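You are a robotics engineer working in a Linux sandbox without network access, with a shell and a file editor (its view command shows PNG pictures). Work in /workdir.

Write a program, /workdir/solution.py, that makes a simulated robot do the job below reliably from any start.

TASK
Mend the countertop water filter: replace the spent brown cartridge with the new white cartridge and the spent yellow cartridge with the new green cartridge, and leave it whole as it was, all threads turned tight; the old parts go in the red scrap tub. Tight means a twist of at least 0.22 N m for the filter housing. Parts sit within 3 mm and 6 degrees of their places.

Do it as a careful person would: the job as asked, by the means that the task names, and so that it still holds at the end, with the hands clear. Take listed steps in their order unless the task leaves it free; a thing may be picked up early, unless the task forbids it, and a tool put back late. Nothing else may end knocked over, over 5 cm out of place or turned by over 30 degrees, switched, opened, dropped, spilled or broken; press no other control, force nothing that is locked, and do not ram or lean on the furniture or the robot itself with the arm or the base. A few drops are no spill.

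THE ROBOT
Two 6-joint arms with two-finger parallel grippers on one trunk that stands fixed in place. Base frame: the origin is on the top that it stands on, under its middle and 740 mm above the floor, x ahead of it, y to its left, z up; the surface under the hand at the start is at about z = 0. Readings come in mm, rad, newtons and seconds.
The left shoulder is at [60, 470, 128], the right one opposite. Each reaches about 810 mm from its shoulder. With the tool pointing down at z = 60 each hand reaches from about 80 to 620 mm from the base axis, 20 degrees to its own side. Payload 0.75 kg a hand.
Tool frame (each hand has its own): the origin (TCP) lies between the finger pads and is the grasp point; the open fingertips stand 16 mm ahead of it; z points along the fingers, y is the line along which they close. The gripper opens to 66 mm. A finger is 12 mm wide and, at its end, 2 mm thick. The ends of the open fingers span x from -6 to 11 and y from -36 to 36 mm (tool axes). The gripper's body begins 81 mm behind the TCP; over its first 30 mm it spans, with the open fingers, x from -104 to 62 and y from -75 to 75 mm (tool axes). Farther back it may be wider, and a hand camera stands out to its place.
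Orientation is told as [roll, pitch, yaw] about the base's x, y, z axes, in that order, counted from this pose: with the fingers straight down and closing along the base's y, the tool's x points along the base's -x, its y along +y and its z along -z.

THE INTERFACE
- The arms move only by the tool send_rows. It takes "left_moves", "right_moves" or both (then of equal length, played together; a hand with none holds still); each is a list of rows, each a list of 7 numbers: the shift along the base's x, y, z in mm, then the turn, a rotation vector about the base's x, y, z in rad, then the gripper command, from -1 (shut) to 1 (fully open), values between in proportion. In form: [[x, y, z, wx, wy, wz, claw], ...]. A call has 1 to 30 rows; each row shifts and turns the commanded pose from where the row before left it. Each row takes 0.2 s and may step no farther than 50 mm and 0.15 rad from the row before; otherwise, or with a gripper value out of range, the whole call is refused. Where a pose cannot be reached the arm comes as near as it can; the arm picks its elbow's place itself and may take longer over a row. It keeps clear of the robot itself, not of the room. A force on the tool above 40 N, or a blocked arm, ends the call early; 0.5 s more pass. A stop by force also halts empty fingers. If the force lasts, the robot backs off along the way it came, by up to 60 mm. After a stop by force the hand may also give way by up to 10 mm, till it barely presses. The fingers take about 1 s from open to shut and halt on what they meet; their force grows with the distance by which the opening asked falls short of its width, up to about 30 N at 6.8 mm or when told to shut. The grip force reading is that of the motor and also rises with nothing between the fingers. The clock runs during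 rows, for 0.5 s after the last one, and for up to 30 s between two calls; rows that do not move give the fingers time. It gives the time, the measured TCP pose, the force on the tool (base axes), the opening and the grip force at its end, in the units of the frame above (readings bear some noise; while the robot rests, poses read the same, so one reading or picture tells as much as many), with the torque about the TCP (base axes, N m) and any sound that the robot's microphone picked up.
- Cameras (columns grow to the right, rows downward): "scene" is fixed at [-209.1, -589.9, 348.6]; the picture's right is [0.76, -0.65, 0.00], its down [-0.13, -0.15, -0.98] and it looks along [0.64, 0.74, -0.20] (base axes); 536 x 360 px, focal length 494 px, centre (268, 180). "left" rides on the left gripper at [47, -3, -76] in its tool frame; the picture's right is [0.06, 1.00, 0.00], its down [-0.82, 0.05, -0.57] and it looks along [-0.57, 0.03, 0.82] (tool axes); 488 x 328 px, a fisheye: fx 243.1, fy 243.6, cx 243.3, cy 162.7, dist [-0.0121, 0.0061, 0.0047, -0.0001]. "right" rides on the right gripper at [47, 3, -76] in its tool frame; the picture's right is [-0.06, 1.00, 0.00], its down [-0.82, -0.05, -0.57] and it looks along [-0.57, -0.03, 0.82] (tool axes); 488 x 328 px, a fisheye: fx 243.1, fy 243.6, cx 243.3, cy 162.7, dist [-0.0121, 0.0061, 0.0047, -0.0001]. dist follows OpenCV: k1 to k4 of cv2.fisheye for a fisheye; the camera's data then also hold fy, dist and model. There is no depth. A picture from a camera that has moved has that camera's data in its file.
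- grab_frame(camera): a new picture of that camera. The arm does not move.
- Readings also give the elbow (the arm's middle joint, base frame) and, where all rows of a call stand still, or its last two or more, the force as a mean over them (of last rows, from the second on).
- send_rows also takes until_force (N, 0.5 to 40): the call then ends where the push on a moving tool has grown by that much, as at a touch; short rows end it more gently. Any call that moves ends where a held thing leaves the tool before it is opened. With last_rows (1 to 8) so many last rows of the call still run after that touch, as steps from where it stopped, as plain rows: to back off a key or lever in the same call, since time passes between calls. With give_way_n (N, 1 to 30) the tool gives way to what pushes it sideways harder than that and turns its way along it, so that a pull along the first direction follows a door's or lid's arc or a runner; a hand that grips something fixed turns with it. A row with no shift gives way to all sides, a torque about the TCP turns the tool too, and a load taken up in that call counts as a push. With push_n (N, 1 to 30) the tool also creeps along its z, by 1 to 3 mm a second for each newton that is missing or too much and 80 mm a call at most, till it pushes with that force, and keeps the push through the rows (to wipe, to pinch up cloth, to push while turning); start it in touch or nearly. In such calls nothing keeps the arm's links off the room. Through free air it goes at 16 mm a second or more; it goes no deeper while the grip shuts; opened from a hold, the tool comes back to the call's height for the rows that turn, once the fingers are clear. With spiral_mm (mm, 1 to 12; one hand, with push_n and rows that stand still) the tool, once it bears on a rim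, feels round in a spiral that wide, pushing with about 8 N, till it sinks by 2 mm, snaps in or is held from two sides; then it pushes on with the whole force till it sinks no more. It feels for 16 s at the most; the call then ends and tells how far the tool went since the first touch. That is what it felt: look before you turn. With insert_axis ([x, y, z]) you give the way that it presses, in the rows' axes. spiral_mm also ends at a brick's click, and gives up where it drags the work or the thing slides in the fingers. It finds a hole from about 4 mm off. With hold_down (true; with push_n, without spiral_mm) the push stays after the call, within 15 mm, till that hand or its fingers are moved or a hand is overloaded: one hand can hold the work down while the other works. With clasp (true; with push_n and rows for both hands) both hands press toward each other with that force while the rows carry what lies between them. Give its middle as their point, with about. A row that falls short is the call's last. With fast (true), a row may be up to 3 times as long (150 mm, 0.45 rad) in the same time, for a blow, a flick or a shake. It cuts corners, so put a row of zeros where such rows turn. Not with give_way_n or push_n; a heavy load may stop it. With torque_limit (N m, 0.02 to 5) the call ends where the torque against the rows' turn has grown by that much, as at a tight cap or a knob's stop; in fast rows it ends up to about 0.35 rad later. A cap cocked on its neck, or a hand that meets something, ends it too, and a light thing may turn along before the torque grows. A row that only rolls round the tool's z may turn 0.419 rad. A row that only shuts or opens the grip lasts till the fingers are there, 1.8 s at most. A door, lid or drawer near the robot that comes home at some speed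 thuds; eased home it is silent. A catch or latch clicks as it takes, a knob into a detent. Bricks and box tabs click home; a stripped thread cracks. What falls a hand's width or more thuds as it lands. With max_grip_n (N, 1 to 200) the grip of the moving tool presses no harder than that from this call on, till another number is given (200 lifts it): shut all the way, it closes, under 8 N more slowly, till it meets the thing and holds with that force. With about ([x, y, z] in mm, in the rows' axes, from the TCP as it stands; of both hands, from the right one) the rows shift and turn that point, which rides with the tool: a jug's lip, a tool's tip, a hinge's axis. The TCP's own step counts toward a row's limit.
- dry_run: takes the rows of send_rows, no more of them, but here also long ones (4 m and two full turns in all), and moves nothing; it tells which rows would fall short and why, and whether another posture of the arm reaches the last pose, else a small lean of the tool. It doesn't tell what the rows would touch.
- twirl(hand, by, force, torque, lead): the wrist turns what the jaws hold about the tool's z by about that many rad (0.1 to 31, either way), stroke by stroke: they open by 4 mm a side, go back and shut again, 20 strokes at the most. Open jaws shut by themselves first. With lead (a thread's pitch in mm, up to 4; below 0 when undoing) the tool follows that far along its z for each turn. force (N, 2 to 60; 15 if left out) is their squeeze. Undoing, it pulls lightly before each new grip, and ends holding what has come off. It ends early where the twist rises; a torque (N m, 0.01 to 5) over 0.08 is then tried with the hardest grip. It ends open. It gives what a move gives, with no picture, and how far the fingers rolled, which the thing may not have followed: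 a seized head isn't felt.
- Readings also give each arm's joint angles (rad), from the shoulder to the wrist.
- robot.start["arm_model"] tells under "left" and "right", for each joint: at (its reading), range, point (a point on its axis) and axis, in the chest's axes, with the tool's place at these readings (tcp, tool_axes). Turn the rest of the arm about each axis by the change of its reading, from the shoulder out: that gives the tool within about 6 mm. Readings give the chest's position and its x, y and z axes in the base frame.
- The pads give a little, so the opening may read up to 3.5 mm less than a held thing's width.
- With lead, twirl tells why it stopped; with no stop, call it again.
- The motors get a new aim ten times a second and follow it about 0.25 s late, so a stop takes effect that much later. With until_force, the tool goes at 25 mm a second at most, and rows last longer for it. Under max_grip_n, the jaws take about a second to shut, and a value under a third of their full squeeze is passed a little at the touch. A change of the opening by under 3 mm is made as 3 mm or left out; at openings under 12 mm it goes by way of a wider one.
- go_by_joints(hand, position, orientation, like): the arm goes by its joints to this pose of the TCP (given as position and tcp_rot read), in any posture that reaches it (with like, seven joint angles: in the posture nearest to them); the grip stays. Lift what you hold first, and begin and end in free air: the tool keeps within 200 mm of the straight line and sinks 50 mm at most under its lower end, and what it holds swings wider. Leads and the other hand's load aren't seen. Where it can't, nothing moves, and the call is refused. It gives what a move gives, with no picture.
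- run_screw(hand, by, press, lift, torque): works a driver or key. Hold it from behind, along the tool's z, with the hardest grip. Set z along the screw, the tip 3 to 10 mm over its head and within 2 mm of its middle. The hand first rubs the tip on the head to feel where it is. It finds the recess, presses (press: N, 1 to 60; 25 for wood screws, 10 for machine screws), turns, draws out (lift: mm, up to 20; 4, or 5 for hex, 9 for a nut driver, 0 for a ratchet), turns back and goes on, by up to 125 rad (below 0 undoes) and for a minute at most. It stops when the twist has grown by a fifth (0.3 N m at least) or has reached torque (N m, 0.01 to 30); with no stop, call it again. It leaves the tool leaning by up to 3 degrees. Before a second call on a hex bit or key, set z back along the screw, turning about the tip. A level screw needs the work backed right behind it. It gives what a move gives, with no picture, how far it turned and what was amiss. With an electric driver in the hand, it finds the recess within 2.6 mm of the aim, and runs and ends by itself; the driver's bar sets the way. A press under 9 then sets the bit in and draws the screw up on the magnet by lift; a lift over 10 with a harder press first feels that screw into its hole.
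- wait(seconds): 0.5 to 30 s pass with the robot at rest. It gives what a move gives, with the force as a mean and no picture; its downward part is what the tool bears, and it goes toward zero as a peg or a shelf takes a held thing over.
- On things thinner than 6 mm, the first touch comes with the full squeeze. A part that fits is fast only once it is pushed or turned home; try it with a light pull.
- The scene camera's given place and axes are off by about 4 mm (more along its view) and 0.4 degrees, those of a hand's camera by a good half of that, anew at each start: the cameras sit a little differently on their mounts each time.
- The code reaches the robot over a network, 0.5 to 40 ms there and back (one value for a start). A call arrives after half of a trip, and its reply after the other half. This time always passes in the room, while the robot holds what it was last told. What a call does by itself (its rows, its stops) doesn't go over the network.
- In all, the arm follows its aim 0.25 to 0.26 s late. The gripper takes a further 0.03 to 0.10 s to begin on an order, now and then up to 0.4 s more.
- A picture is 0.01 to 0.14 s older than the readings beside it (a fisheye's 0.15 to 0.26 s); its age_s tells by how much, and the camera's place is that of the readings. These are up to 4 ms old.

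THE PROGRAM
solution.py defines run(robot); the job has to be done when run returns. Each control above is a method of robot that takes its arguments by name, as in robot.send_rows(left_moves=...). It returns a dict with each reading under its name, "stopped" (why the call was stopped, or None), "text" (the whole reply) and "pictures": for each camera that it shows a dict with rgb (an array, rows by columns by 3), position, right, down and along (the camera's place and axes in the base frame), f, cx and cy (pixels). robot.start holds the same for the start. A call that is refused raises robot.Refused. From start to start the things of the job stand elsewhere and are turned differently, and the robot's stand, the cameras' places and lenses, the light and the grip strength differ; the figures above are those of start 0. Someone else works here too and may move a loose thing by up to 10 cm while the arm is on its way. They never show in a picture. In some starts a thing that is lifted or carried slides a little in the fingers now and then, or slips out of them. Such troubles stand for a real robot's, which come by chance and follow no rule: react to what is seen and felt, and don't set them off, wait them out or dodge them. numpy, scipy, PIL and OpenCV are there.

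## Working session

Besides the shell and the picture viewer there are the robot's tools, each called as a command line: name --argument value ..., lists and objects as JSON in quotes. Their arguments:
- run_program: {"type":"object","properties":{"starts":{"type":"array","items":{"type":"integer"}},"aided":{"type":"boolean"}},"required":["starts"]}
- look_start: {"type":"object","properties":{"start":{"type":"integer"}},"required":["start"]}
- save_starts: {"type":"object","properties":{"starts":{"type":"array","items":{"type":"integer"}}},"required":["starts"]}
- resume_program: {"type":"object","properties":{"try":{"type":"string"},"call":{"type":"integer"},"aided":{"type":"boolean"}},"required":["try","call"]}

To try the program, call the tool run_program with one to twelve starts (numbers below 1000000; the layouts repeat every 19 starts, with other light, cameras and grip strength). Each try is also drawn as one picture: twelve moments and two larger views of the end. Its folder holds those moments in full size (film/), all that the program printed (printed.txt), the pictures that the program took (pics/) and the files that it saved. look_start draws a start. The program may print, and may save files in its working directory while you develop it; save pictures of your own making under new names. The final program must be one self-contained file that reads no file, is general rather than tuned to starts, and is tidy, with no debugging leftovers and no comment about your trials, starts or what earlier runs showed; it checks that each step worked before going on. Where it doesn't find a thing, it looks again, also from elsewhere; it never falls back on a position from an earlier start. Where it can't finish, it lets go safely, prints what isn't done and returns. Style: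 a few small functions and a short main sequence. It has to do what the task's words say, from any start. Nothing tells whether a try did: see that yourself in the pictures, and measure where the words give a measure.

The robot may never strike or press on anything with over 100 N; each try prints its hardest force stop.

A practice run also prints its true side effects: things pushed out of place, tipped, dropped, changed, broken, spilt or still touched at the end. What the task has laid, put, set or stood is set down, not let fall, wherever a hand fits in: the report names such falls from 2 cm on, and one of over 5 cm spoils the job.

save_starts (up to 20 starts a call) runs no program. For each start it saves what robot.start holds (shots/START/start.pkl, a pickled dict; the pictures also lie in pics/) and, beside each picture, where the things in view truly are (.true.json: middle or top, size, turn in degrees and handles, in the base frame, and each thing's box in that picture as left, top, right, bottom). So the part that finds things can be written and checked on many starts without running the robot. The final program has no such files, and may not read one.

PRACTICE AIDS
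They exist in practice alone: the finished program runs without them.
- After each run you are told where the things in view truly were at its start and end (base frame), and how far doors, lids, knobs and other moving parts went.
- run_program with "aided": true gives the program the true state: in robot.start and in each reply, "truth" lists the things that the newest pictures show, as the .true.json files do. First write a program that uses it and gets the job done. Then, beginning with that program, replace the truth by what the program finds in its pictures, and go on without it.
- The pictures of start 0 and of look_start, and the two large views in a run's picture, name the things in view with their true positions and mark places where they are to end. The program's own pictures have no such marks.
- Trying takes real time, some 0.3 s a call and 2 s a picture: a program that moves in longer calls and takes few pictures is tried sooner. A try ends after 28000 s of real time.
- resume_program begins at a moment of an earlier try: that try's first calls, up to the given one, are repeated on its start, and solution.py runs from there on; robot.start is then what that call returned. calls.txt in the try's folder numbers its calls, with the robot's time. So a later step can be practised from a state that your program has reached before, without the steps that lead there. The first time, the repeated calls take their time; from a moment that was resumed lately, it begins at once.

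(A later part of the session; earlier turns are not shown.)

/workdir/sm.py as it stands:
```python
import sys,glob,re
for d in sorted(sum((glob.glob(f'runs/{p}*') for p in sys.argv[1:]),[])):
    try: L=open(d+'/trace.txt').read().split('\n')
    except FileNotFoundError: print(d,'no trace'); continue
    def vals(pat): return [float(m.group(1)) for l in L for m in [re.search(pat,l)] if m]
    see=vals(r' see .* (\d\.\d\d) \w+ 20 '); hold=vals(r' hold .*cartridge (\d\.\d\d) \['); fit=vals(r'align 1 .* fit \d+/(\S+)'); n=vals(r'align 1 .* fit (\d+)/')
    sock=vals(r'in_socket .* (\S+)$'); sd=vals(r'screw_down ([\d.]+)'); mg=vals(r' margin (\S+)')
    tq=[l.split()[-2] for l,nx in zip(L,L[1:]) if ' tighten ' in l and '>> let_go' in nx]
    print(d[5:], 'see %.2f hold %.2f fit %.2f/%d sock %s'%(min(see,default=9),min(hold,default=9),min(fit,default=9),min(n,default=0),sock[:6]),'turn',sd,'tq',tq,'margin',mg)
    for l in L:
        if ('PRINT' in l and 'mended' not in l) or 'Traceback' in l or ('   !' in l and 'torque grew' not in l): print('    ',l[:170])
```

run_program --starts '[110,111,112,113,114,115,116,117,118]' --aided false

```text
start 110: the program ran to its end; ended at 657 s after 392 calls; force stops 0; side effects: none; picture: runs/037_start110/film.png
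truly, at the start (base frame, mm): red seal middle [300.0, 15.0, 40.0], turned -90.0 degrees; white cartridge middle [199.0, 36.0, 48.0], turned 21.0 degrees; red seal middle [300.0, -70.0, 40.0], turned -90.0 degrees; black cartridge middle [300.0, -70.0, 86.0], turned -90.0 degrees; red seal middle [300.0, -155.0, 40.0], turned -90.0 degrees; green cartridge middle [192.0, -100.0, 48.0], turned -179.0 degrees; filter housing middle [300.0, 15.0, 98.0], turned -90.0 degrees; filter housing middle [300.0, -70.0, 98.0], turned -90.0 degrees; filter housing middle [300.0, -155.0, 98.0], turned -90.0 degrees; filter spout middle [300.0, -265.0, 125.0], turned -90.0 degrees; spent brown cartridge middle [300.0, 15.0, 86.0], turned -90.0 degrees; spent yellow cartridge middle [300.0, -155.0, 86.0], turned -90.0 degrees; red scrap tub top [305.0, 191.0, 4.0], turned 12.0 degrees; filter base middle [300.0, -91.0, 30.0], turned -90.0 degrees; red scrap tub middle [305.0, 191.0, 20.0], turned 12.0 degrees; seal board middle [440.0, -240.0, 13.0], turned -90.0 degrees
truly, at the end (base frame, mm): red seal middle [298.0, 16.0, 40.0], turned -89.0 degrees; white cartridge middle [298.0, 17.0, 86.0], turned -9.0 degrees; red seal middle [299.0, -69.0, 40.0], turned -89.0 degrees; black cartridge middle [299.0, -69.0, 86.0], turned -89.0 degrees; red seal middle [299.0, -154.0, 40.0], turned -90.0 degrees; green cartridge middle [299.0, -154.0, 86.0], turned -105.0 degrees; filter housing middle [298.0, 16.0, 98.0], turned 23.0 degrees; filter housing middle [299.0, -69.0, 98.0], turned -89.0 degrees; filter housing middle [299.0, -154.0, 98.0], turned -88.0 degrees; filter spout middle [300.0, -263.0, 125.0], turned -89.0 degrees; spent brown cartridge middle [306.0, 170.0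, 20.0], turned 100.0 degrees; spent yellow cartridge middle [312.0, 212.0, 21.0], turned -77.0 degrees; red scrap tub top [305.0, 191.0, 4.0], turned 12.0 degrees; red scrap tub middle [305.0, 191.0, 20.0], turned 12.0 degrees; seal board middle [440.0, -240.0, 13.0], turned -90.0 degrees; filter base middle [299.0, -90.0, 30.0], turned -89.0 degrees
The filter is mended.
calls 392 time 657.5 cpu 35

start 111: the program ran to its end; ended at 735 s after 431 calls; force stops 0; side effects: none; picture: runs/037_start111/film.png
truly, at the start (base frame, mm): red seal middle [200.0, 65.0, 40.0], turned -90.0 degrees; white cartridge middle [-20.0, 189.0, 48.0], turned 129.0 degrees; red seal middle [200.0, -20.0, 40.0], turned -90.0 degrees; black cartridge middle [200.0, -20.0, 86.0], turned -90.0 degrees; red seal middle [200.0, -105.0, 40.0], turned -90.0 degrees; green cartridge middle [305.0, 65.0, 48.0], turned 40.0 degrees; filter housing middle [200.0, 65.0, 98.0], turned -90.0 degrees; filter housing middle [200.0, -20.0, 98.0], turned -90.0 degrees; filter housing middle [200.0, -105.0, 98.0], turned -90.0 degrees; filter spout middle [200.0, -215.0, 125.0], turned -90.0 degrees; spent brown cartridge middle [200.0, 65.0, 86.0], turned -90.0 degrees; spent yellow cartridge middle [200.0, -105.0, 86.0], turned -90.0 degrees; red scrap tub top [254.0, 285.0, 4.0], turned -80.0 degrees; seal board middle [340.0, -190.0, 13.0], turned -90.0 degrees; leaflet middle [498.0, 83.0, 133.0], turned -92.0 degrees; filter base middle [200.0, -41.0, 30.0], turned -90.0 degrees
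truly, at the end (base frame, mm): red seal middle [200.0, 65.0, 40.0], turned -90.0 degrees; white cartridge middle [199.0, 65.0, 86.0], turned 129.0 degrees; red seal middle [200.0, -20.0, 40.0], turned -90.0 degrees; black cartridge middle [200.0, -20.0, 86.0], turned -90.0 degrees; red seal middle [200.0, -105.0, 40.0], turned -90.0 degrees; green cartridge middle [200.0, -105.0, 86.0], turned -40.0 degrees; filter housing middle [200.0, 65.0, 98.0], turned 37.0 degrees; filter housing middle [200.0, -20.0, 98.0], turned -90.0 degrees; filter housing middle [200.0, -105.0, 98.0], turned -108.0 degrees; filter spout middle [200.0, -214.0, 125.0], turned -90.0 degrees; spent brown cartridge middle [221.0, 268.0, 21.0], turned 16.0 degrees; spent yellow cartridge middle [271.0, 290.0, 21.0], turned 7.0 degrees; red scrap tub middle [252.0, 283.0, 20.0], turned -82.0 degrees; seal board middle [340.0, -190.0, 13.0], turned -90.0 degrees
The filter is mended.
calls 431 time 735.1 cpu 50

start 112: the program ran to its end; ended at 744 s after 445 calls; force stops 0; side effects: none; picture: runs/037_start112/film.png
truly, at the start (base frame, mm): red seal middle [200.0, 15.0, 40.0], turned -90.0 degrees; white cartridge middle [25.0, 281.0, 48.0], turned 89.0 degrees; red seal middle [200.0, -70.0, 40.0], turned -90.0 degrees; black cartridge middle [200.0, -70.0, 86.0], turned -90.0 degrees; red seal middle [200.0, -155.0, 40.0], turned -90.0 degrees; green cartridge middle [91.0, -153.0, 48.0], turned 8.0 degrees; filter housing middle [200.0, 15.0, 98.0], turned -90.0 degrees; filter housing middle [200.0, -70.0, 98.0], turned -90.0 degrees; filter housing middle [200.0, -155.0, 98.0], turned -90.0 degrees; filter spout middle [200.0, -264.0, 125.0],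 turned -90.0 degrees; spent brown cartridge middle [200.0, 15.0, 86.0], turned -90.0 degrees; spent yellow cartridge middle [200.0, -155.0, 86.0], turned -90.0 degrees; red scrap tub top [210.0, 260.0, 4.0], turned 11.0 degrees; seal board middle [340.0, -240.0, 13.0], turned -90.0 degrees; leaflet middle [428.0, 137.0, 133.0], turned -89.0 degrees; filter base middle [200.0, -91.0, 30.0], turned -90.0 degrees
truly, at the end (base frame, mm): red seal middle [200.0, 15.0, 40.0], turned -90.0 degrees; white cartridge middle [200.0, 15.0, 86.0], turned 59.0 degrees; red seal middle [200.0, -70.0, 40.0], turned -90.0 degrees; black cartridge middle [200.0, -70.0, 86.0], turned -90.0 degrees; red seal middle [200.0, -155.0, 40.0], turned -90.0 degrees; green cartridge middle [200.0, -155.0, 86.0], turned 53.0 degrees; filter housing middle [200.0, 15.0, 98.0], turned 42.0 degrees; filter housing middle [200.0, -70.0, 98.0], turned -90.0 degrees; filter housing middle [200.0, -155.0, 98.0], turned -129.0 degrees; filter spout middle [200.0, -265.0, 125.0], turned -90.0 degrees; spent brown cartridge middle [192.0, 292.0, 21.0], turned -78.0 degrees; spent yellow cartridge middle [208.0, 230.0, 21.0], turned 102.0 degrees; red scrap tub top [210.0, 260.0, 4.0], turned 12.0 degrees; red scrap tub middle [210.0, 260.0, 20.0], turned 12.0 degrees; seal board middle [340.0, -240.0, 13.0], turned -90.0 degrees; leaflet middle [428.0, 137.0, 133.0], turned -89.0 degrees
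Mishap: the right arm was stopped: stopped in row 6 (right hand): the held thing left the tool; the commanded pose is now the measured one
The filter is mended.
calls 445 time 743.5 cpu 48

start 113: the program ran to its end; ended at 689 s after 415 calls; force stops 0; side effects: none; picture: runs/037_start113/film.png
truly, at the start (base frame, mm): red seal middle [300.0, 15.0, 40.0], turned -90.0 degrees; white cartridge middle [129.0, 77.0, 48.0], turned -25.0 degrees; red seal middle [300.0, -70.0, 40.0], turned -90.0 degrees; black cartridge middle [300.0, -70.0, 86.0], turned -90.0 degrees; red seal middle [300.0, -155.0, 40.0], turned -90.0 degrees; green cartridge middle [168.0, -66.0, 48.0], turned 134.0 degrees; filter housing middle [300.0, 15.0, 98.0], turned -90.0 degrees; filter housing middle [300.0, -70.0, 98.0], turned -90.0 degrees; filter housing middle [300.0, -155.0, 98.0], turned -90.0 degrees; filter spout middle [300.0, -265.0, 125.0], turned -90.0 degrees; spent brown cartridge middle [300.0, 15.0, 86.0], turned -90.0 degrees; spent yellow cartridge middle [300.0, -155.0, 86.0], turned -90.0 degrees; red scrap tub top [390.0, 223.0, 4.0], turned -103.0 degrees; seal board middle [440.0, -240.0, 13.0], turned -90.0 degrees; filter base middle [300.0, -91.0, 30.0], turned -90.0 degrees; red scrap tub middle [390.0, 223.0, 20.0], turned -103.0 degrees
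truly, at the end (base frame, mm): red seal middle [300.0, 15.0, 40.0], turned -90.0 degrees; white cartridge middle [299.0, 15.0, 86.0], turned -39.0 degrees; red seal middle [299.0, -70.0, 40.0], turned -90.0 degrees; black cartridge middle [299.0, -70.0, 86.0], turned -90.0 degrees; red seal middle [299.0, -155.0, 40.0], turned -90.0 degrees; green cartridge middle [300.0, -154.0, 86.0], turned -136.0 degrees; filter housing middle [300.0, 15.0, 98.0], turned 25.0 degrees; filter housing middle [299.0, -70.0, 98.0], turned -90.0 degrees; filter housing middle [299.0, -155.0, 98.0], turned -102.0 degrees; filter spout middle [299.0, -264.0, 125.0], turned -90.0 degrees; spent brown cartridge middle [373.0, 228.0, 20.0], turned -17.0 degrees; spent yellow cartridge middle [411.0, 217.0, 21.0], turned 167.0 degrees; red scrap tub top [390.0, 223.0, 4.0], turned -103.0 degrees; red scrap tub middle [390.0, 223.0, 20.0], turned -103.0 degrees; seal board middle [440.0, -240.0, 13.0], turned -90.0 degrees; filter base middle [299.0, -91.0, 30.0], turned -90.0 degrees
The filter is mended.
calls 415 time 689.2 cpu 35

start 114: the program ran to its end; ended at 676 s after 408 calls; force stops 0; side effects: none; picture: runs/037_start114/film.png
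truly, at the start (base frame, mm): red seal middle [350.0, 65.0, 40.0], turned -90.0 degrees; white cartridge middle [222.0, -16.0, 48.0], turned -75.0 degrees; red seal middle [350.0, -20.0, 40.0], turned -90.0 degrees; black cartridge middle [350.0, -20.0, 86.0], turned -90.0 degrees; red seal middle [350.0, -105.0, 40.0], turned -90.0 degrees; green cartridge middle [124.0, 45.0, 48.0], turned 168.0 degrees; filter housing middle [350.0, 65.0, 98.0], turned -90.0 degrees; filter housing middle [350.0, -20.0, 98.0], turned -90.0 degrees; filter housing middle [350.0, -105.0, 98.0], turned -90.0 degrees; filter spout middle [350.0, -215.0, 125.0], turned -90.0 degrees; spent brown cartridge middle [350.0, 65.0, 86.0], turned -90.0 degrees; spent yellow cartridge middle [350.0, -105.0, 86.0], turned -90.0 degrees; red scrap tub top [419.0, 275.0, 4.0], turned -106.0 degrees; filter base middle [350.0, -41.0, 30.0], turned -90.0 degrees; seal board middle [490.0, -190.0, 13.0], turned -90.0 degrees; red scrap tub middle [419.0, 275.0, 20.0], turned -106.0 degrees
truly, at the end (base frame, mm): red seal middle [349.0, 65.0, 40.0], turned -90.0 degrees; white cartridge middle [349.0, 65.0, 86.0], turned -146.0 degrees; red seal middle [349.0, -20.0, 40.0], turned -90.0 degrees; black cartridge middle [349.0, -20.0, 86.0], turned -90.0 degrees; red seal middle [350.0, -105.0, 40.0], turned -90.0 degrees; green cartridge middle [350.0, -105.0, 86.0], turned -175.0 degrees; filter housing middle [349.0, 65.0, 98.0], turned 21.0 degrees; filter housing middle [349.0, -20.0, 98.0], turned -90.0 degrees; filter housing middle [350.0, -105.0, 98.0], turned -88.0 degrees; filter spout middle [350.0, -214.0, 125.0], turned -90.0 degrees; spent brown cartridge middle [440.0,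 262.0, 20.0], turned -15.0 degrees; spent yellow cartridge middle [409.0, 284.0, 20.0], turned -15.0 degrees; red scrap tub top [419.0, 275.0, 4.0], turned -106.0 degrees; red scrap tub middle [419.0, 275.0, 20.0], turned -106.0 degrees; seal board middle [490.0, -190.0, 13.0], turned -90.0 degrees
The filter is mended.
calls 408 time 676.0 cpu 36

start 115: the program ran to its end; ended at 695 s after 408 calls; force stops 0; side effects: none; picture: runs/037_start115/film.png
truly, at the start (base frame, mm): red seal middle [250.0, 65.0, 40.0], turned -90.0 degrees; white cartridge middle [41.0, 129.0, 48.0], turned 160.0 degrees; red seal middle [250.0, -20.0, 40.0], turned -90.0 degrees; black cartridge middle [250.0, -20.0, 86.0], turned -90.0 degrees; red seal middle [250.0, -105.0, 40.0], turned -90.0 degrees; green cartridge middle [142.0, 89.0, 48.0], turned -110.0 degrees; filter housing middle [250.0, 65.0, 98.0], turned -90.0 degrees; filter housing middle [250.0, -20.0, 98.0], turned -90.0 degrees; filter housing middle [250.0, -105.0, 98.0], turned -90.0 degrees; filter spout middle [250.0, -215.0, 125.0], turned -90.0 degrees; spent brown cartridge middle [250.0, 65.0, 86.0], turned -90.0 degrees; spent yellow cartridge middle [250.0, -105.0, 86.0], turned -90.0 degrees; red scrap tub top [258.0, 300.0, 4.0], turned 49.0 degrees; filter base middle [250.0, -41.0, 30.0], turned -90.0 degrees; seal board middle [390.0, -190.0, 13.0], turned -90.0 degrees; leaflet middle [484.0, 185.0, 133.0], turned -88.0 degrees
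truly, at the end (base frame, mm): red seal middle [249.0, 65.0, 40.0], turned -90.0 degrees; white cartridge middle [249.0, 65.0, 86.0], turned 160.0 degrees; red seal middle [249.0, -20.0, 40.0], turned -90.0 degrees; black cartridge middle [249.0, -20.0, 86.0], turned -90.0 degrees; red seal middle [249.0, -105.0, 40.0], turned -90.0 degrees; green cartridge middle [249.0, -105.0, 86.0], turned -170.0 degrees; filter housing middle [249.0, 65.0, 98.0], turned 25.0 degrees; filter housing middle [249.0, -20.0, 98.0], turned -90.0 degrees; filter housing middle [249.0, -105.0, 98.0], turned -99.0 degrees; filter spout middle [250.0, -214.0, 125.0], turned -90.0 degrees; spent brown cartridge middle [234.0, 326.0, 21.0], turned -40.0 degrees; spent yellow cartridge middle [271.0, 282.0, 21.0], turned 138.0 degrees; red scrap tub top [258.0, 300.0, 4.0], turned 49.0 degrees; red scrap tub middle [258.0, 300.0, 20.0], turned 49.0 degrees; leaflet middle [484.0, 185.0, 133.0], turned -88.0 degrees; seal board middle [390.0, -190.0, 13.0], turned -90.0 degrees
The filter is mended.
calls 408 time 695.5 cpu 35

start 116: the program ran to its end; ended at 905 s after 501 calls; force stops 0; side effects: none; picture: runs/037_start116/film.png
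truly, at the start (base frame, mm): red seal middle [200.0, 15.0, 40.0], turned -90.0 degrees; white cartridge middle [126.0, 221.0, 48.0], turned -26.0 degrees; red seal middle [200.0, -70.0, 40.0], turned -90.0 degrees; black cartridge middle [200.0, -70.0, 86.0], turned -90.0 degrees; red seal middle [200.0, -155.0, 40.0], turned -90.0 degrees; green cartridge middle [53.0, 140.0, 48.0], turned 65.0 degrees; filter housing middle [200.0, 15.0, 98.0], turned -90.0 degrees; filter housing middle [200.0, -70.0, 98.0], turned -90.0 degrees; filter housing middle [200.0, -155.0, 98.0], turned -90.0 degrees; filter spout middle [200.0, -265.0, 125.0], turned -90.0 degrees; spent brown cartridge middle [200.0, 15.0, 86.0], turned -90.0 degrees; spent yellow cartridge middle [200.0, -155.0, 86.0], turned -90.0 degrees; red scrap tub top [267.0, 238.0, 4.0], turned -96.0 degrees; leaflet middle [510.0, 76.0, 133.0], turned -88.0 degrees; seal board middle [340.0, -240.0, 13.0], turned -90.0 degrees; filter base middle [200.0, -91.0, 30.0], turned -90.0 degrees
truly, at the end (base frame, mm): red seal middle [200.0, 12.0, 40.0], turned -91.0 degrees; white cartridge middle [200.0, 13.0, 86.0], turned 18.0 degrees; red seal middle [198.0, -73.0, 40.0], turned -91.0 degrees; black cartridge middle [198.0, -73.0, 86.0], turned -91.0 degrees; red seal middle [197.0, -158.0, 40.0], turned -91.0 degrees; green cartridge middle [197.0, -157.0, 86.0], turned 111.0 degrees; filter housing middle [200.0, 12.0, 98.0], turned 27.0 degrees; filter housing middle [198.0, -73.0, 98.0], turned -91.0 degrees; filter housing middle [197.0, -158.0, 98.0], turned 179.0 degrees; filter spout middle [196.0, -267.0, 125.0], turned -91.0 degrees; spent brown cartridge middle [255.0, 244.0, 20.0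], turned 168.0 degrees; spent yellow cartridge middle [293.0, 231.0, 21.0], turned -7.0 degrees; red scrap tub top [268.0, 238.0, 4.0], turned -96.0 degrees; red scrap tub middle [268.0, 238.0, 20.0], turned -96.0 degrees; seal board middle [340.0, -240.0, 13.0], turned -90.0 degrees; filter base middle [198.0, -94.0, 30.0], turned -91.0 degrees
Mishap: the right arm was stopped: stopped in row 14 (right hand): the held thing left the tool; the commanded pose is now the measured one
The filter is mended.
calls 501 time 904.6 cpu 46

start 117: the program ran to its end; ended at 689 s after 420 calls; force stops 0; side effects: none; picture: runs/037_start117/film.png
truly, at the start (base frame, mm): red seal middle [300.0, 15.0, 40.0], turned -90.0 degrees; white cartridge middle [130.0, 148.0, 48.0], turned -105.0 degrees; red seal middle [300.0, -70.0, 40.0], turned -90.0 degrees; black cartridge middle [300.0, -70.0, 86.0], turned -90.0 degrees; red seal middle [300.0, -155.0, 40.0], turned -90.0 degrees; green cartridge middle [128.0, 22.0, 48.0], turned 106.0 degrees; filter housing middle [300.0, 15.0, 98.0], turned -90.0 degrees; filter housing middle [300.0, -70.0, 98.0], turned -90.0 degrees; filter housing middle [300.0, -155.0, 98.0], turned -90.0 degrees; filter spout middle [300.0, -265.0, 125.0], turned -90.0 degrees; spent brown cartridge middle [300.0, 15.0, 86.0], turned -90.0 degrees; spent yellow cartridge middle [300.0, -155.0, 86.0], turned -90.0 degrees; red scrap tub top [359.0, 218.0, 4.0], turned -93.0 degrees; seal board middle [440.0, -240.0, 13.0], turned -90.0 degrees; filter base middle [300.0, -91.0, 30.0], turned -90.0 degrees; red scrap tub middle [359.0, 218.0, 20.0], turned -93.0 degrees
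truly, at the end (base frame, mm): red seal middle [300.0, 15.0, 40.0], turned -90.0 degrees; white cartridge middle [300.0, 15.0, 86.0], turned -120.0 degrees; red seal middle [300.0, -70.0, 40.0], turned -90.0 degrees; black cartridge middle [300.0, -70.0, 86.0], turned -90.0 degrees; red seal middle [300.0, -155.0, 40.0], turned -90.0 degrees; green cartridge middle [300.0, -155.0, 86.0], turned 121.0 degrees; filter housing middle [300.0, 15.0, 98.0], turned 29.0 degrees; filter housing middle [300.0, -70.0, 98.0], turned -90.0 degrees; filter housing middle [300.0, -155.0, 98.0], turned -89.0 degrees; filter spout middle [300.0, -265.0, 125.0], turned -90.0 degrees; spent brown cartridge middle [340.0, 231.0, 20.0], turned -6.0 degrees; spent yellow cartridge middle [383.0, 211.0, 20.0], turned 179.0 degrees; red scrap tub top [359.0, 218.0, 4.0], turned -93.0 degrees; red scrap tub middle [359.0, 218.0, 20.0], turned -93.0 degrees; seal board middle [440.0, -240.0, 13.0], turned -90.0 degrees; filter base middle [300.0, -91.0, 30.0], turned -90.0 degrees
The filter is mended.
calls 420 time 689.3 cpu 40

start 118: the program ran to its end; ended at 857 s after 515 calls; force stops 0; side effects: none; picture: runs/037_start118/film.png
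truly, at the start (base frame, mm): red seal middle [300.0, 15.0, 40.0], turned -90.0 degrees; white cartridge middle [158.0, -83.0, 48.0], turned -156.0 degrees; red seal middle [300.0, -70.0, 40.0], turned -90.0 degrees; black cartridge middle [300.0, -70.0, 86.0], turned -90.0 degrees; red seal middle [300.0, -155.0, 40.0], turned -90.0 degrees; green cartridge middle [153.0, 7.0, 48.0], turned 91.0 degrees; filter housing middle [300.0, 15.0, 98.0], turned -90.0 degrees; filter housing middle [300.0, -70.0, 98.0], turned -90.0 degrees; filter housing middle [300.0, -155.0, 98.0], turned -90.0 degrees; filter spout middle [300.0, -265.0, 125.0], turned -90.0 degrees; spent brown cartridge middle [300.0, 15.0, 86.0], turned -90.0 degrees; spent yellow cartridge middle [300.0, -155.0, 86.0], turned -90.0 degrees; red scrap tub top [335.0, 236.0, 4.0], turned -68.0 degrees; filter base middle [300.0, -91.0, 30.0], turned -90.0 degrees; red scrap tub middle [335.0, 236.0, 20.0], turned -68.0 degrees; seal board middle [440.0, -240.0, 13.0], turned -90.0 degrees
truly, at the end (base frame, mm): red seal middle [298.0, 16.0, 40.0], turned -90.0 degrees; white cartridge middle [299.0, 16.0, 86.0], turned -152.0 degrees; red seal middle [299.0, -69.0, 40.0], turned -90.0 degrees; black cartridge middle [299.0, -69.0, 86.0], turned -89.0 degrees; red seal middle [299.0, -154.0, 40.0], turned -90.0 degrees; green cartridge middle [299.0, -153.0, 86.0], turned 31.0 degrees; filter housing middle [298.0, 16.0, 98.0], turned -4.0 degrees; filter housing middle [299.0, -69.0, 98.0], turned -90.0 degrees; filter housing middle [299.0, -154.0, 98.0], turned -88.0 degrees; filter spout middle [300.0, -263.0, 125.0], turned -90.0 degrees; spent brown cartridge middle [369.0, 262.0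, 20.0], turned -160.0 degrees; spent yellow cartridge middle [317.0, 234.0, 20.0], turned 21.0 degrees; red scrap tub top [335.0, 236.0, 4.0], turned -68.0 degrees; red scrap tub middle [335.0, 236.0, 20.0], turned -68.0 degrees; seal board middle [440.0, -240.0, 13.0], turned -90.0 degrees; filter base middle [299.0, -90.0, 30.0], turned -90.0 degrees
Mishap: the white cartridge doesn't go into its socket
Mishap: the housing of the brown cartridge doesn't find its thread
Mishap: the housing of the brown cartridge doesn't find its thread
Mishap: the housing of the brown cartridge doesn't find its thread
Mishap: the housing of the brown cartridge doesn't find its thread
Mishap: the housing of the brown cartridge doesn't find its thread
The filter is mended.
calls 515 time 856.6 cpu 55
```

```bash
cd /workdir && python3 sm.py 037 | tail -40 && wc -l src/*.py
```

```text
037_start110 see 0.60 hold 0.66 fit 0.86/39 sock [0.74, 0.83] turn [18.02, 18.01] tq ['0.78', '0.8'] margin []
037_start111 see 0.63 hold 0.65 fit 0.84/73 sock [0.74, 0.81] turn [18.08, 17.98] tq ['0.8', '1.04'] margin []
037_start112 see 0.51 hold 0.67 fit 0.77/57 sock [0.77, 0.83, 0.43] turn [18.0, 18.01] tq ['0.77', '0.93'] margin []
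     [369 t=613]    ! send_rows stopped in row 6 (right hand): the held thing left the tool; the commanded pose is now the measured one stopped in row 6 (right hand): the held
     [369 t=613] PRINT Mishap: the right arm was stopped: stopped in row 6 (right hand): the held thing left the tool; the commanded pose is now the measured one
037_start113 see 0.62 hold 0.67 fit 0.84/34 sock [0.71, 0.82] turn [18.15, 18.02] tq ['1.09', '0.66'] margin []
037_start114 see 0.62 hold 0.29 fit 0.76/29 sock [0.74, 0.79] turn [18.13, 18.01] tq ['0.83', '0.88'] margin []
037_start115 see 0.64 hold 0.62 fit 0.83/76 sock [0.76, 0.82] turn [18.03, 18.01] tq ['0.71', '0.81'] margin []
037_start116 see 0.66 hold 0.65 fit 0.79/75 sock [0.74, 0.8] turn [18.01, 18.97, 17.95] tq ['1.03', '0.93'] margin []
     [252 t=416]    ! send_rows stopped in row 14 (right hand): the held thing left the tool; the commanded pose is now the measured one stopped in row 14 (right hand): the he
     [252 t=416] PRINT Mishap: the right arm was stopped: stopped in row 14 (right hand): the held thing left the tool; the commanded pose is now the measured one
037_start117 see 0.62 hold 0.66 fit 0.86/70 sock [0.61, 0.79] turn [18.03, 18.04] tq ['0.78', '0.85'] margin []
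037_start118 see 0.53 hold 0.48 fit 0.85/38 sock [0.76, 0.78] turn [17.96, 18.05] tq ['0.88', '0.91'] margin []
     [168 t=282] PRINT Mishap: the white cartridge doesn't go into its socket
     [223 t=352] PRINT Mishap: the housing of the brown cartridge doesn't find its thread
     [240 t=380] PRINT Mishap: the housing of the brown cartridge doesn't find its thread
     [258 t=408] PRINT Mishap: the housing of the brown cartridge doesn't find its thread
     [277 t=437] PRINT Mishap: the housing of the brown cartridge doesn't find its thread
     [296 t=466] PRINT Mishap: the housing of the brown cartridge doesn't find its thread
   79 src/1_head.py
  252 src/2_arm.py
  484 src/3_vision.py
   82 src/4_world.py
  113 src/5_moves.py
  148 src/6_looks.py
  482 src/7_skills.py
   90 src/9_dev.py
   28 src/9_drop.py
 1758 total
```

```bash
cd /workdir && cat src/7_skills.py
```

```text
# ---------------------------------------------------------------- handling

UPRIGHT = (0,)   # angles between the fingers and the axis of what they grip
FOR_LAYING = (0.65, -0.65, 0.95, -0.95, 1.3, -1.3)
ASLANT = (0.25, -0.25, 0.5, -0.5, 0.95, -0.95)
ANYHOW = (*ASLANT, 1.57, -1.57)


def opening_for(thing):
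    return min(OPEN, 2 * thing.radius + (12 if thing.lying else 20))


def hold_at(angle, height, ahead=0.0):
    """Foot and axis, in the tool's frame, of a thing that is gripped at a height and at an angle to its axis."""
    axis = np.array([np.sin(angle), 0, -np.cos(angle)])
    return UP * ahead - axis * height, axis


def off_the_table(R, p, opening):
    """A tool pose, drawn back so far that the fingertips don't touch the table."""
    lowest = p[2] + (lattice([-6, 11], [-opening / 2, opening / 2], [16]) @ R[2]).min()
    return R, p + R[:, 2] * max(0, 2.5 - lowest) / R[2, 2]


def best_grasp(world, arm, thing, angles, *ignored):
    """The best tool pose to take a thing at one of some angles to its axis, or None."""
    poses, costs = [], []
    for angle, lean in lattice(angles, (0, 0.2, -0.2, 0.4, -0.4) if thing.lying else (0,)):
        if angle < 0 and thing.lying and thing.colour in NEW:   # the camera couldn't tell its top from its foot
            continue
        blind = angle < 0 and not thing.colour   # a housing's white ring would be out of the picture
        for height in (thing.length - GRIP_DEPTH, thing.length / 2)[:1 + (abs(angle) > 1.5)]:
            poses += [off_the_table(R, p, opening_for(thing))
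                      for R, p in tool_poses(thing.foot, thing.axis, hold_at(angle, height, 6 * thing.lying), lean)]
        costs += [25 * (abs(angle) + abs(lean) + blind)] * (len(poses) - len(costs))
    inside = [one for one in world.things() if thing.socket and one.socket == thing.socket]
    index, room = choose(world, arm, poses, lambda R: -60 * R[:, 2], thing, *inside, *ignored,
                         opening=opening_for(thing), costs=np.array(costs))
    return poses[index] if room > 3 - 1.5 * world.daring else None


def reach_for(world, arm, thing, R, p, opening):
    """Come to just short of a pose by a thing and look again. Gives that pose, moved with the thing."""
    rest(world, world.other(arm))
    foot, axis = thing.foot, thing.axis
    if arm.opening != opening:
        arm.grip(opening)
    travel(world, arm, R, p - 60 * R[:, 2])
    track_filter(world, arm) if thing.socket else track(world, arm, thing)
    if axis @ thing.axis < 0.9:
        raise Trouble(f"the {thing.name} lies another way round")
    turn = rot(np.cross(axis, thing.axis))
    R, p = turn @ R, thing.foot + turn @ (p - foot)
    arm.line(R, p - 38 * R[:, 2])
    arm.settle(R, p - 38 * R[:, 2], 1.5)
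    return R, p


def approach(world, arm, thing, angles):
    """Bring the open fingers round a thing."""
    grasp = best_grasp(world, arm, thing, angles)
    if grasp is None:
        raise Trouble(f"the {arm.side} hand can't get at the {thing.name}")
    R, p = reach_for(world, arm, thing, *grasp, opening_for(thing))
    arm.line(R, p)
    if (p - arm.pose()[1]) @ R[:, 2] > 10:
        thing.lost = not thing.socket
        raise Trouble(f"the {arm.side} fingers don't get round the {thing.name}")
    arm.settle(R, p)


def way_out(world, thing):
    """The shortest shift sideways that brings a lying thing to where a hand can take it, or None."""
    for way in np.outer(np.outer(np.arange(15, 120, 10), [1, -1]), unit(np.cross(UP, thing.axis))):
        moved = [thing.posed(thing.foot + unit(way) * far, thing.axis) for far in (8, norm(way) - 4, norm(way) + 4)]
        if all(world.has_room(one, -3, thing) for one in moved) and all(
                any(best_grasp(world, arm, one, ANYHOW, thing) for arm in world.arms) for one in moved[1:]):
            return way
    return None


def drag(world, thing):
    """Draw a lying thing away from what it lies against, with two fingertips astride its top. False if it can't."""
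    way, opening, poses = way_out(world, thing), 1.7 * thing.radius, []
    if way is None:
        return False
    options = lattice([0.5, 0.3, 0.7], [0, 0.15, 0.3, 0.45], [1, -1])
    for part, lean, sign in options:
        R = rot(np.cross(UP, unit(way)) * lean) @ frame(-UP, way * sign)
        poses.append((R, thing.at(part) - (0.53 * thing.radius + 11) * R[:, 2]))
    costs = 10 * options[:, 1] + 20 * abs(options[:, 0] - 0.5)
    arm, (index, room) = max(((arm, choose(world, arm, poses, lambda R: way, thing, opening=opening, costs=costs))
                              for arm in world.arms), key=lambda found: found[1][1])
    if room < -8:
        return False
    R, p = reach_for(world, arm, thing, *poses[index], opening)
    thing.lost = True
    arm.line(R, p, 4.0, learn=False)
    arm.line(R, p + way, 4.0, learn=False)
    arm.relax()
    arm.line(R, arm.pose()[1] - 60 * R[:, 2], 8.0)
    locate(world)
    return True


def close_on(arm, thing):
    arm.grip(0.0)
    if not arm.holds(thing, 8 if thing.colour else 6):
        if abs(arm.gap - 2 * thing.radius) > 12 or not thing.socket:
            thing.lost, thing.socket = True, None
        raise Trouble(f"the {arm.side} hand has missed the {thing.name}")


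def lift(arm, thing, height):
    """Raise a gripped thing straight up till its foot is at a height."""
    R, p = arm.pose()
    axis = unit(thing.axis @ R * [1, 0, 1])
    middle = (thing.at(1) - thing.axis * GRIP_DEPTH - p) @ R * [1, 0, 1]
    arm.held, thing.in_hand = thing, (middle - axis * (thing.length - GRIP_DEPTH), axis)
    thing.socket, thing.rise = None, 0.0
    arm.line(R, p + UP * (height - arm.tip_place[2]), 10.0)
    look(arm)


def let_go(arm, opening=OPEN):
    """Open the fingers where they are and draw the hand back."""
    thing, (R, p) = arm.held, arm.pose()
    if thing:
        thing.foot, thing.axis = arm.tip_place, R @ thing.in_hand[1]
        arm.held = thing.in_hand = None
    arm.relax()
    arm.grip(opening)
    arm.back_off(R, p - 62 * R[:, 2])


def pick(world, arm, thing, angles):
    approach(world, arm, thing, angles)
    close_on(arm, thing)
    lift(arm, thing, thing.foot[2] + 40)


def best_release(world, arm, goals, *ignored, costs=None):
    """The index of the best of some goals (foot, axis) for the held thing, the tool's pose for it, and its room."""
    options = [(index, pose) for index, goal in enumerate(goals) for pose in tool_poses(*goal, arm.held.in_hand)]
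    costs = np.linspace(0, 4, len(goals)) if costs is None else costs
    best, room = choose(world, arm, [pose for _, pose in options], lambda R: UP * 50, *ignored,
                        opening=2 * arm.held.radius + 12, costs=np.array([costs[index] for index, _ in options]))
    if room < -4:
        raise Trouble(f"there is no room to set the {arm.held.name} down")
    return *options[best], room


def aim(arm, R, foot, axis):
    """The tool pose nearest to R that puts the held thing at a pose."""
    R = rot(np.cross(R @ arm.held.in_hand[1], axis)) @ R
    return R, foot - R @ arm.tip


def resting_poses(world, arm, taker=None, angles=()):
    """Poses on the table, the best first, at which an arm can leave its load and a taker can grip it at some angles."""
    thing = arm.held
    for spot in free_spots(world, thing, arm.tip_place * [1, 1, 0], arm, taker or arm):
        poses = [(spot, UP)] if thing.in_hand[1][2] < -0.5 else [
            (spot + UP * thing.radius - axis * thing.length / 2, axis) for axis in level(np.arange(8) * np.pi / 4)]
        for pose in poses:
            there = thing.posed(*pose)
            with contextlib.suppress(Trouble):
                if (not taker or best_grasp(world, taker, there, angles)) and world.has_room(there, 8):
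                    if best_release(world, arm, [pose])[2] > 3:
                        yield pose


def park(world, arm, *wishes):
    """Set the held thing on the table, upright if the grip allows, to suit one of some next grasps (arm, angles)."""
    thing = arm.held
    choices = (list(itertools.islice(resting_poses(world, arm, *wish), 6)) for wish in (*wishes, ()))
    goals = next(filter(None, choices), [])
    index, (R, p), _ = best_release(world, arm, goals)
    foot, axis = goals[index]
    travel(world, arm, R, p + UP * 40)
    look(arm)
    R, p = aim(arm, R, foot, axis)
    arm.line(R, p + UP * 5, 10.0)
    if arm.lower(foot[2], 30 if axis[2] else 1) > 14:
        for other in world.things():
            other.lost |= other is not thing and not other.socket and norm(other.foot - foot) < 160
        raise Trouble(f"the {thing.name} doesn't come to rest on the table")
    let_go(arm, min(OPEN, 2 * thing.radius + 20))
    track(world, arm, thing)


def take_somehow(world, thing, ways):
    """Pick a thing up in the first possible of some ways (arm, angles), or else drag it into the open."""
    try:
        while world.daring <= 10:
            for arm, angles in ways:
                if best_grasp(world, arm, thing, angles):
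                    return pick(world, arm, thing, angles)
            if thing.lying and drag(world, thing):
                return None
            world.daring += 1
        raise Trouble(f"no hand can get at the {thing.name}")
    finally:
        world.daring = 0


def fetch(world, arm, thing, angles=UPRIGHT):
    """Get a thing into a hand at one of some angles; it is first stood up, or passed on, if need be."""
    ways = [(arm, angles)] + [(one, some) for some in (UPRIGHT, ASLANT, ANYHOW) for one in (arm, world.other(arm))]
    for _ in range(6):
        if arm.held is thing and abs(np.subtract(angles, thing.grip_angle)).min() < 0.22:
            return
        for one in world.arms:
            if one.held:
                park(world, one, *ways[:2], *ways[3:5])
        take_somehow(world, thing, ways)
    raise Trouble(f"the {arm.side} hand can't get at the {thing.name}")


def bring_home(world, arm, key, heights):
    """Hold a thing over its socket at each of some heights, aiming it anew by a picture."""
    def over(height):
        place = world.seat(key, arm.held) + R[:, 0] * (0 if arm.held.colour else GLASS_SHIFT)
        return aim(arm, R, place * [1, 1, 0] + UP * height, UP)

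    inside = [one for one in world.things() if one.socket == key]
    _, (R, _), _ = best_release(world, arm, [(world.seat(key, arm.held) + UP * 20, UP)], *inside)
    travel(world, arm, *over(heights[0]))
    for height in heights[1:]:
        track_filter(world, arm)
        arm.settle(*over(arm.tip_place[2]), 1.5)
        arm.line(*over(height), 10.0)
    track_filter(world, arm)
    arm.settle(*over(arm.tip_place[2]), 0.5)
    arm.line(*over(NECK_TOP - 4), 5.0, learn=False)


# ---------------------------------------------------------------- threads

def regrip(arm, housing, way):
    """Open, turn the hand back to the start of a stroke (1 tightens, -1 undoes) and grip again."""
    if arm.opening < OPEN:
        arm.grip(OPEN)
    above = arm.pose()[1][2] - (SEAL_TOP + housing.length - GRIP_DEPTH)
    arm.roll(-way * arm.spin * STROKE / 2, np.clip(above, 0, THREAD_RISE) - above)
    close_on(arm, housing)


def stroke_left(arm):
    """How far the last joint can still turn the tightening way."""
    return STROKE / 2 - arm.spin * arm.command[5]


def twist(arm, housing, angle, **options):
    """Turn the gripped housing along its thread (above 0 tightens). Gives the angle turned."""
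    first = arm.angles[5]
    arm.roll(arm.command[5] + arm.spin * angle, -angle * THREAD_RISE / THREAD_TURN, **options)
    if not arm.holds(housing, 6):
        raise Trouble(f"the {arm.side} fingers have slipped off the {housing.name}")
    return arm.spin * (arm.angles[5] - first)


def on_thread(arm):
    """Whether a housing that is pressed down has caught its thread: then it resists being turned back."""
    arm.roll(arm.command[5] - arm.spin * 0.25, step=0.05, torque_limit=0.2)
    return "torque" in (arm.stopped or "")


def screw_down(arm, housing, free=0.0):
    """Turn a housing in, briskly as far as it is known to be free. Gives the angle till a stop, None without one."""
    turned = 0.0
    while turned < THREAD_TURN + 2:
        if not turned or stroke_left(arm) < 0.1:
            regrip(arm, housing, 1)
        angle, step = (free - turned, 0.38) if free - turned > 0.3 else (2.3, 0.08)
        turned += twist(arm, housing, min(angle, stroke_left(arm)), step=step, torque_limit=0.25)
        if arm.stopped or arm.torque > SNUG:
            return turned
    return None


def take_off(arm, housing, depth):
    """Undo a housing that is screwed in by an angle, and lift it off its cartridge."""
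    housing.rise = THREAD_RISE / 2
    while depth is not None and depth > 0:
        regrip(arm, housing, -1)
        stroke = STROKE if abs(depth - STROKE) > 1 else STROKE / 2   # don't let go at the thread's end
        twist(arm, housing, -stroke, **({} if depth >= THREAD_TURN else {"torque_limit": 0.4}))
        if arm.stopped or abs(arm.torque) > SNUG:
            raise Trouble(f"the {housing.name} doesn't turn freely")
        depth -= stroke
    lift(arm, housing, BASE_TOP + CARTRIDGE[1] + 10)


def put_on(world, arm, housing, key):
    """Lower a housing over its cartridge and start it on its thread. Gives the angle that it is in by."""
    fetch(world, arm, housing)
    bring_home(world, arm, key, [BASE_TOP + CARTRIDGE[1] + 12, NECK_TOP + 9])
    if not any(arm.lower(SEAL_TOP + THREAD_RISE) < 10 and on_thread(arm) for _ in range(2)):
        raise Trouble(f"the {housing.name} doesn't find its thread")
    arm.held = housing.in_hand = None
    housing.socket, housing.rise = key, THREAD_RISE / 2
    world.set_filter(world.filter)
    turned = twist(arm, housing, np.clip(stroke_left(arm), 0, 1), torque_limit=0.25)
    if norm(arm.pose()[0][:2, 2]) > 0.06:   # it has pivoted in the fingers
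        let_go(arm)
        approach(world, arm, housing, UPRIGHT)
    return turned


def tighten(arm, housing):
    """Turn a housing against its seal in small steps, with a new grip if the fingers slip."""
    for _ in range(3):
        tight_steps = 0
        for _ in range(14):
            twist(arm, housing, 0.03)
            tight_steps += arm.torque > TIGHT
            if arm.torque > FIRM or tight_steps == 3:
                return
        regrip(arm, housing, 1)
    raise Trouble(f"the {housing.name} doesn't get tight")


# ---------------------------------------------------------------- the job

def open_housing(world, arm, key):
    """Unscrew a housing and stand it on the table."""
    housing = world.housings[key]
    if housing.socket:
        approach(world, arm, housing, UPRIGHT)
        seated = not housing.rise or screw_down(arm, housing) is not None
        take_off(arm, housing, THREAD_TURN if seated else None)
    if arm.held:
        park(world, arm, (arm, UPRIGHT))


def lies_in_tub(world, thing):
    return thing.in_hand is None and world.in_tub(np.array([thing.at(0.1), thing.at(0.9)])[:, :2]).all()


def place_in_tub(world, arm):
    """The tool's last pose for laying the held cartridge in one half of the tub, and how good it is."""
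    thing, goals, costs, tilt = arm.held, [], [], 0.33   # it comes down foot first and pivots till it lies
    gripped = -thing.in_hand[0] @ thing.in_hand[1]
    inside = [one for one in world.things() if lies_in_tub(world, one)]
    for quarter, half, skew in lattice(range(4), [-1, 1], [0, 0.25]):
        along, side = level(world.tub[2] - half * skew + np.array([quarter, quarter + 1]) * np.pi / 2)
        middle = placed(world.tub, UP * (TUB_FLOOR + thing.radius)) + side * half * (28 if quarter % 2 else 18)
        grip, axis = middle + along * (gripped - thing.length / 2) + UP * 9, along * np.cos(tilt) + UP * np.sin(tilt)
        goals.append((grip - axis * gripped, axis))
        apart = min([15] + [one.distance(middle + np.outer([-40, 0, 40], along)).min() for one in inside])
        costs.append(30 * skew + 10 * (quarter % 2) + 1.5 * (15 - apart))
    index, pose, room = best_release(world, arm, goals, "tub", *inside, costs=costs)
    return pose, min(room, 12) - costs[index]


def laying_angles(world, arm, thing):
    """The angles at which a cartridge can be held so that the hand has room to lay it in the tub."""
    merits, held = [], arm.held
    for angle in FOR_LAYING:
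        arm.held = Thing(thing.name, CARTRIDGE)
        arm.held.in_hand = hold_at(angle, thing.length - GRIP_DEPTH)
        try:
            merits.append(place_in_tub(world, arm)[1])
        except Trouble:
            merits.append(-np.inf)
        arm.held = held
    return tuple(angle for angle, merit in zip(FOR_LAYING, merits) if merit >= max(merits) - 2)


def discard(world, thing):
    """Lay a spent cartridge in the tub."""
    if lies_in_tub(world, thing):
        return
    arm = world.nearest(world.tub)
    fetch(world, arm, thing, laying_angles(world, arm, thing))
    (R, p), _ = place_in_tub(world, arm)
    travel(world, arm, R, p + UP * 80)
    check_tub(world, arm)
    arm.line(R, p, 8.0, learn=False)
    let_go(arm, 2 * thing.radius + 9)
    thing.axis = unit(thing.axis * [1, 1, 0])
    track(world, arm, thing)
    if not lies_in_tub(world, thing):
        raise Trouble(f"the {thing.name} isn't in the tub")


def insert(world, arm, thing, key):
    """Seat a new cartridge in an open socket."""
    if thing.socket == key:
        return
    fetch(world, arm, thing)
    bring_home(world, arm, key, [NECK_TOP + 26, NECK_TOP + 9])
    if arm.lower(BASE_TOP) > 6:
        raise Trouble(f"the {thing.name} doesn't go into its socket")
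    let_go(arm, opening_for(thing))
    thing.socket = key
    if rate_in_socket(world, [track_filter(world, arm)], thing, key) < SEEN["white"]:
        thing.lost, thing.socket = True, None
        raise Trouble(f"the {thing.name} isn't seen in its socket")


def close_housing(world, arm, key):
    """Put a housing over its cartridge and screw it tight."""
    housing = world.housings[key]
    if housing.socket:
        approach(world, arm, housing, UPRIGHT)
        depth = free = 0.0
    else:
        depth = put_on(world, arm, housing, key)
        free = THREAD_TURN - 1 - depth
    turned = screw_down(arm, housing, free)
    if turned is None or turned < free - 0.2:
        take_off(arm, housing, turned and depth + turned)
        raise Trouble(f"the {housing.name} doesn't run on its thread")
    tighten(arm, housing)
    housing.rise = 0.0
    let_go(arm)
    track_filter(world, arm)


def note_lost(world, thing):
    """A thing has left the hand. A housing that was over its socket is felt for there first."""
    thing.lost = True
    for key, housing in world.housings.items():
        if thing is housing and norm((thing.foot - world.seat(key, thing))[:2]) < 10:
            thing.lost, thing.socket, thing.rise = False, key, THREAD_RISE / 2
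            world.set_filter(world.filter)


def recover(world):
    """After a mishap, bring each hand into free air and note what it has lost."""
    for arm in world.arms:
        thing = arm.held
        if thing and arm.holds(thing):
            R, p = arm.pose()
            clear = 40 if world.floor(arm.tip_place[None, :2])[0] < BASE_TOP else BASE_TOP + CARTRIDGE[1] + 10
            arm.line(R, p + UP * max(0, clear - arm.tip_place[2]), 10.0)
        elif thing or arm.pose()[1][2] < 175:
            let_go(arm, opening_for(thing) if thing else max(arm.opening, min(OPEN, arm.gap + 20)))
            if thing:
                note_lost(world, thing)


def attempt(world, step, *arguments):
    """Do a step, starting it anew after each mishap. True if it got done."""
    for count in range(12):
        try:
            if count:
                recover(world)
            if step not in (survey, clear_hands):
                locate(world)
            step(world, *arguments)
            return True
        except world.mishaps as mishap:
            print("Mishap:", mishap)
    return False


def clear_hands(world):
    """Set down what is still held and take both arms away."""
    recover(world)
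    for arm in world.arms:
        if arm.held:
            park(world, arm)
    for arm in world.arms:
        rest(world, arm)


def run(robot):
    world = World(robot)
    steps = [("find the things", survey)]
    for arm, spent, new in zip(world.arms, SPENT, NEW):
        steps += [(f"take the housing off the {spent} cartridge", open_housing, arm, spent),
                  (f"lay the {spent} cartridge in the tub", discard, world.cartridges[spent]),
                  (f"seat the {new} cartridge", insert, arm, world.cartridges[new], spent),
                  (f"screw the housing tight over the {new} cartridge", close_housing, arm, spent)]
    while steps and attempt(world, *steps[0][1:]):
        steps.pop(0)
    if world.tub is not None and not attempt(world, clear_hands):
        steps.append(("take the hands clear",))
    print("Not done: " + "; ".join(step[0] for step in steps) if steps else "The filter is mended.")
```

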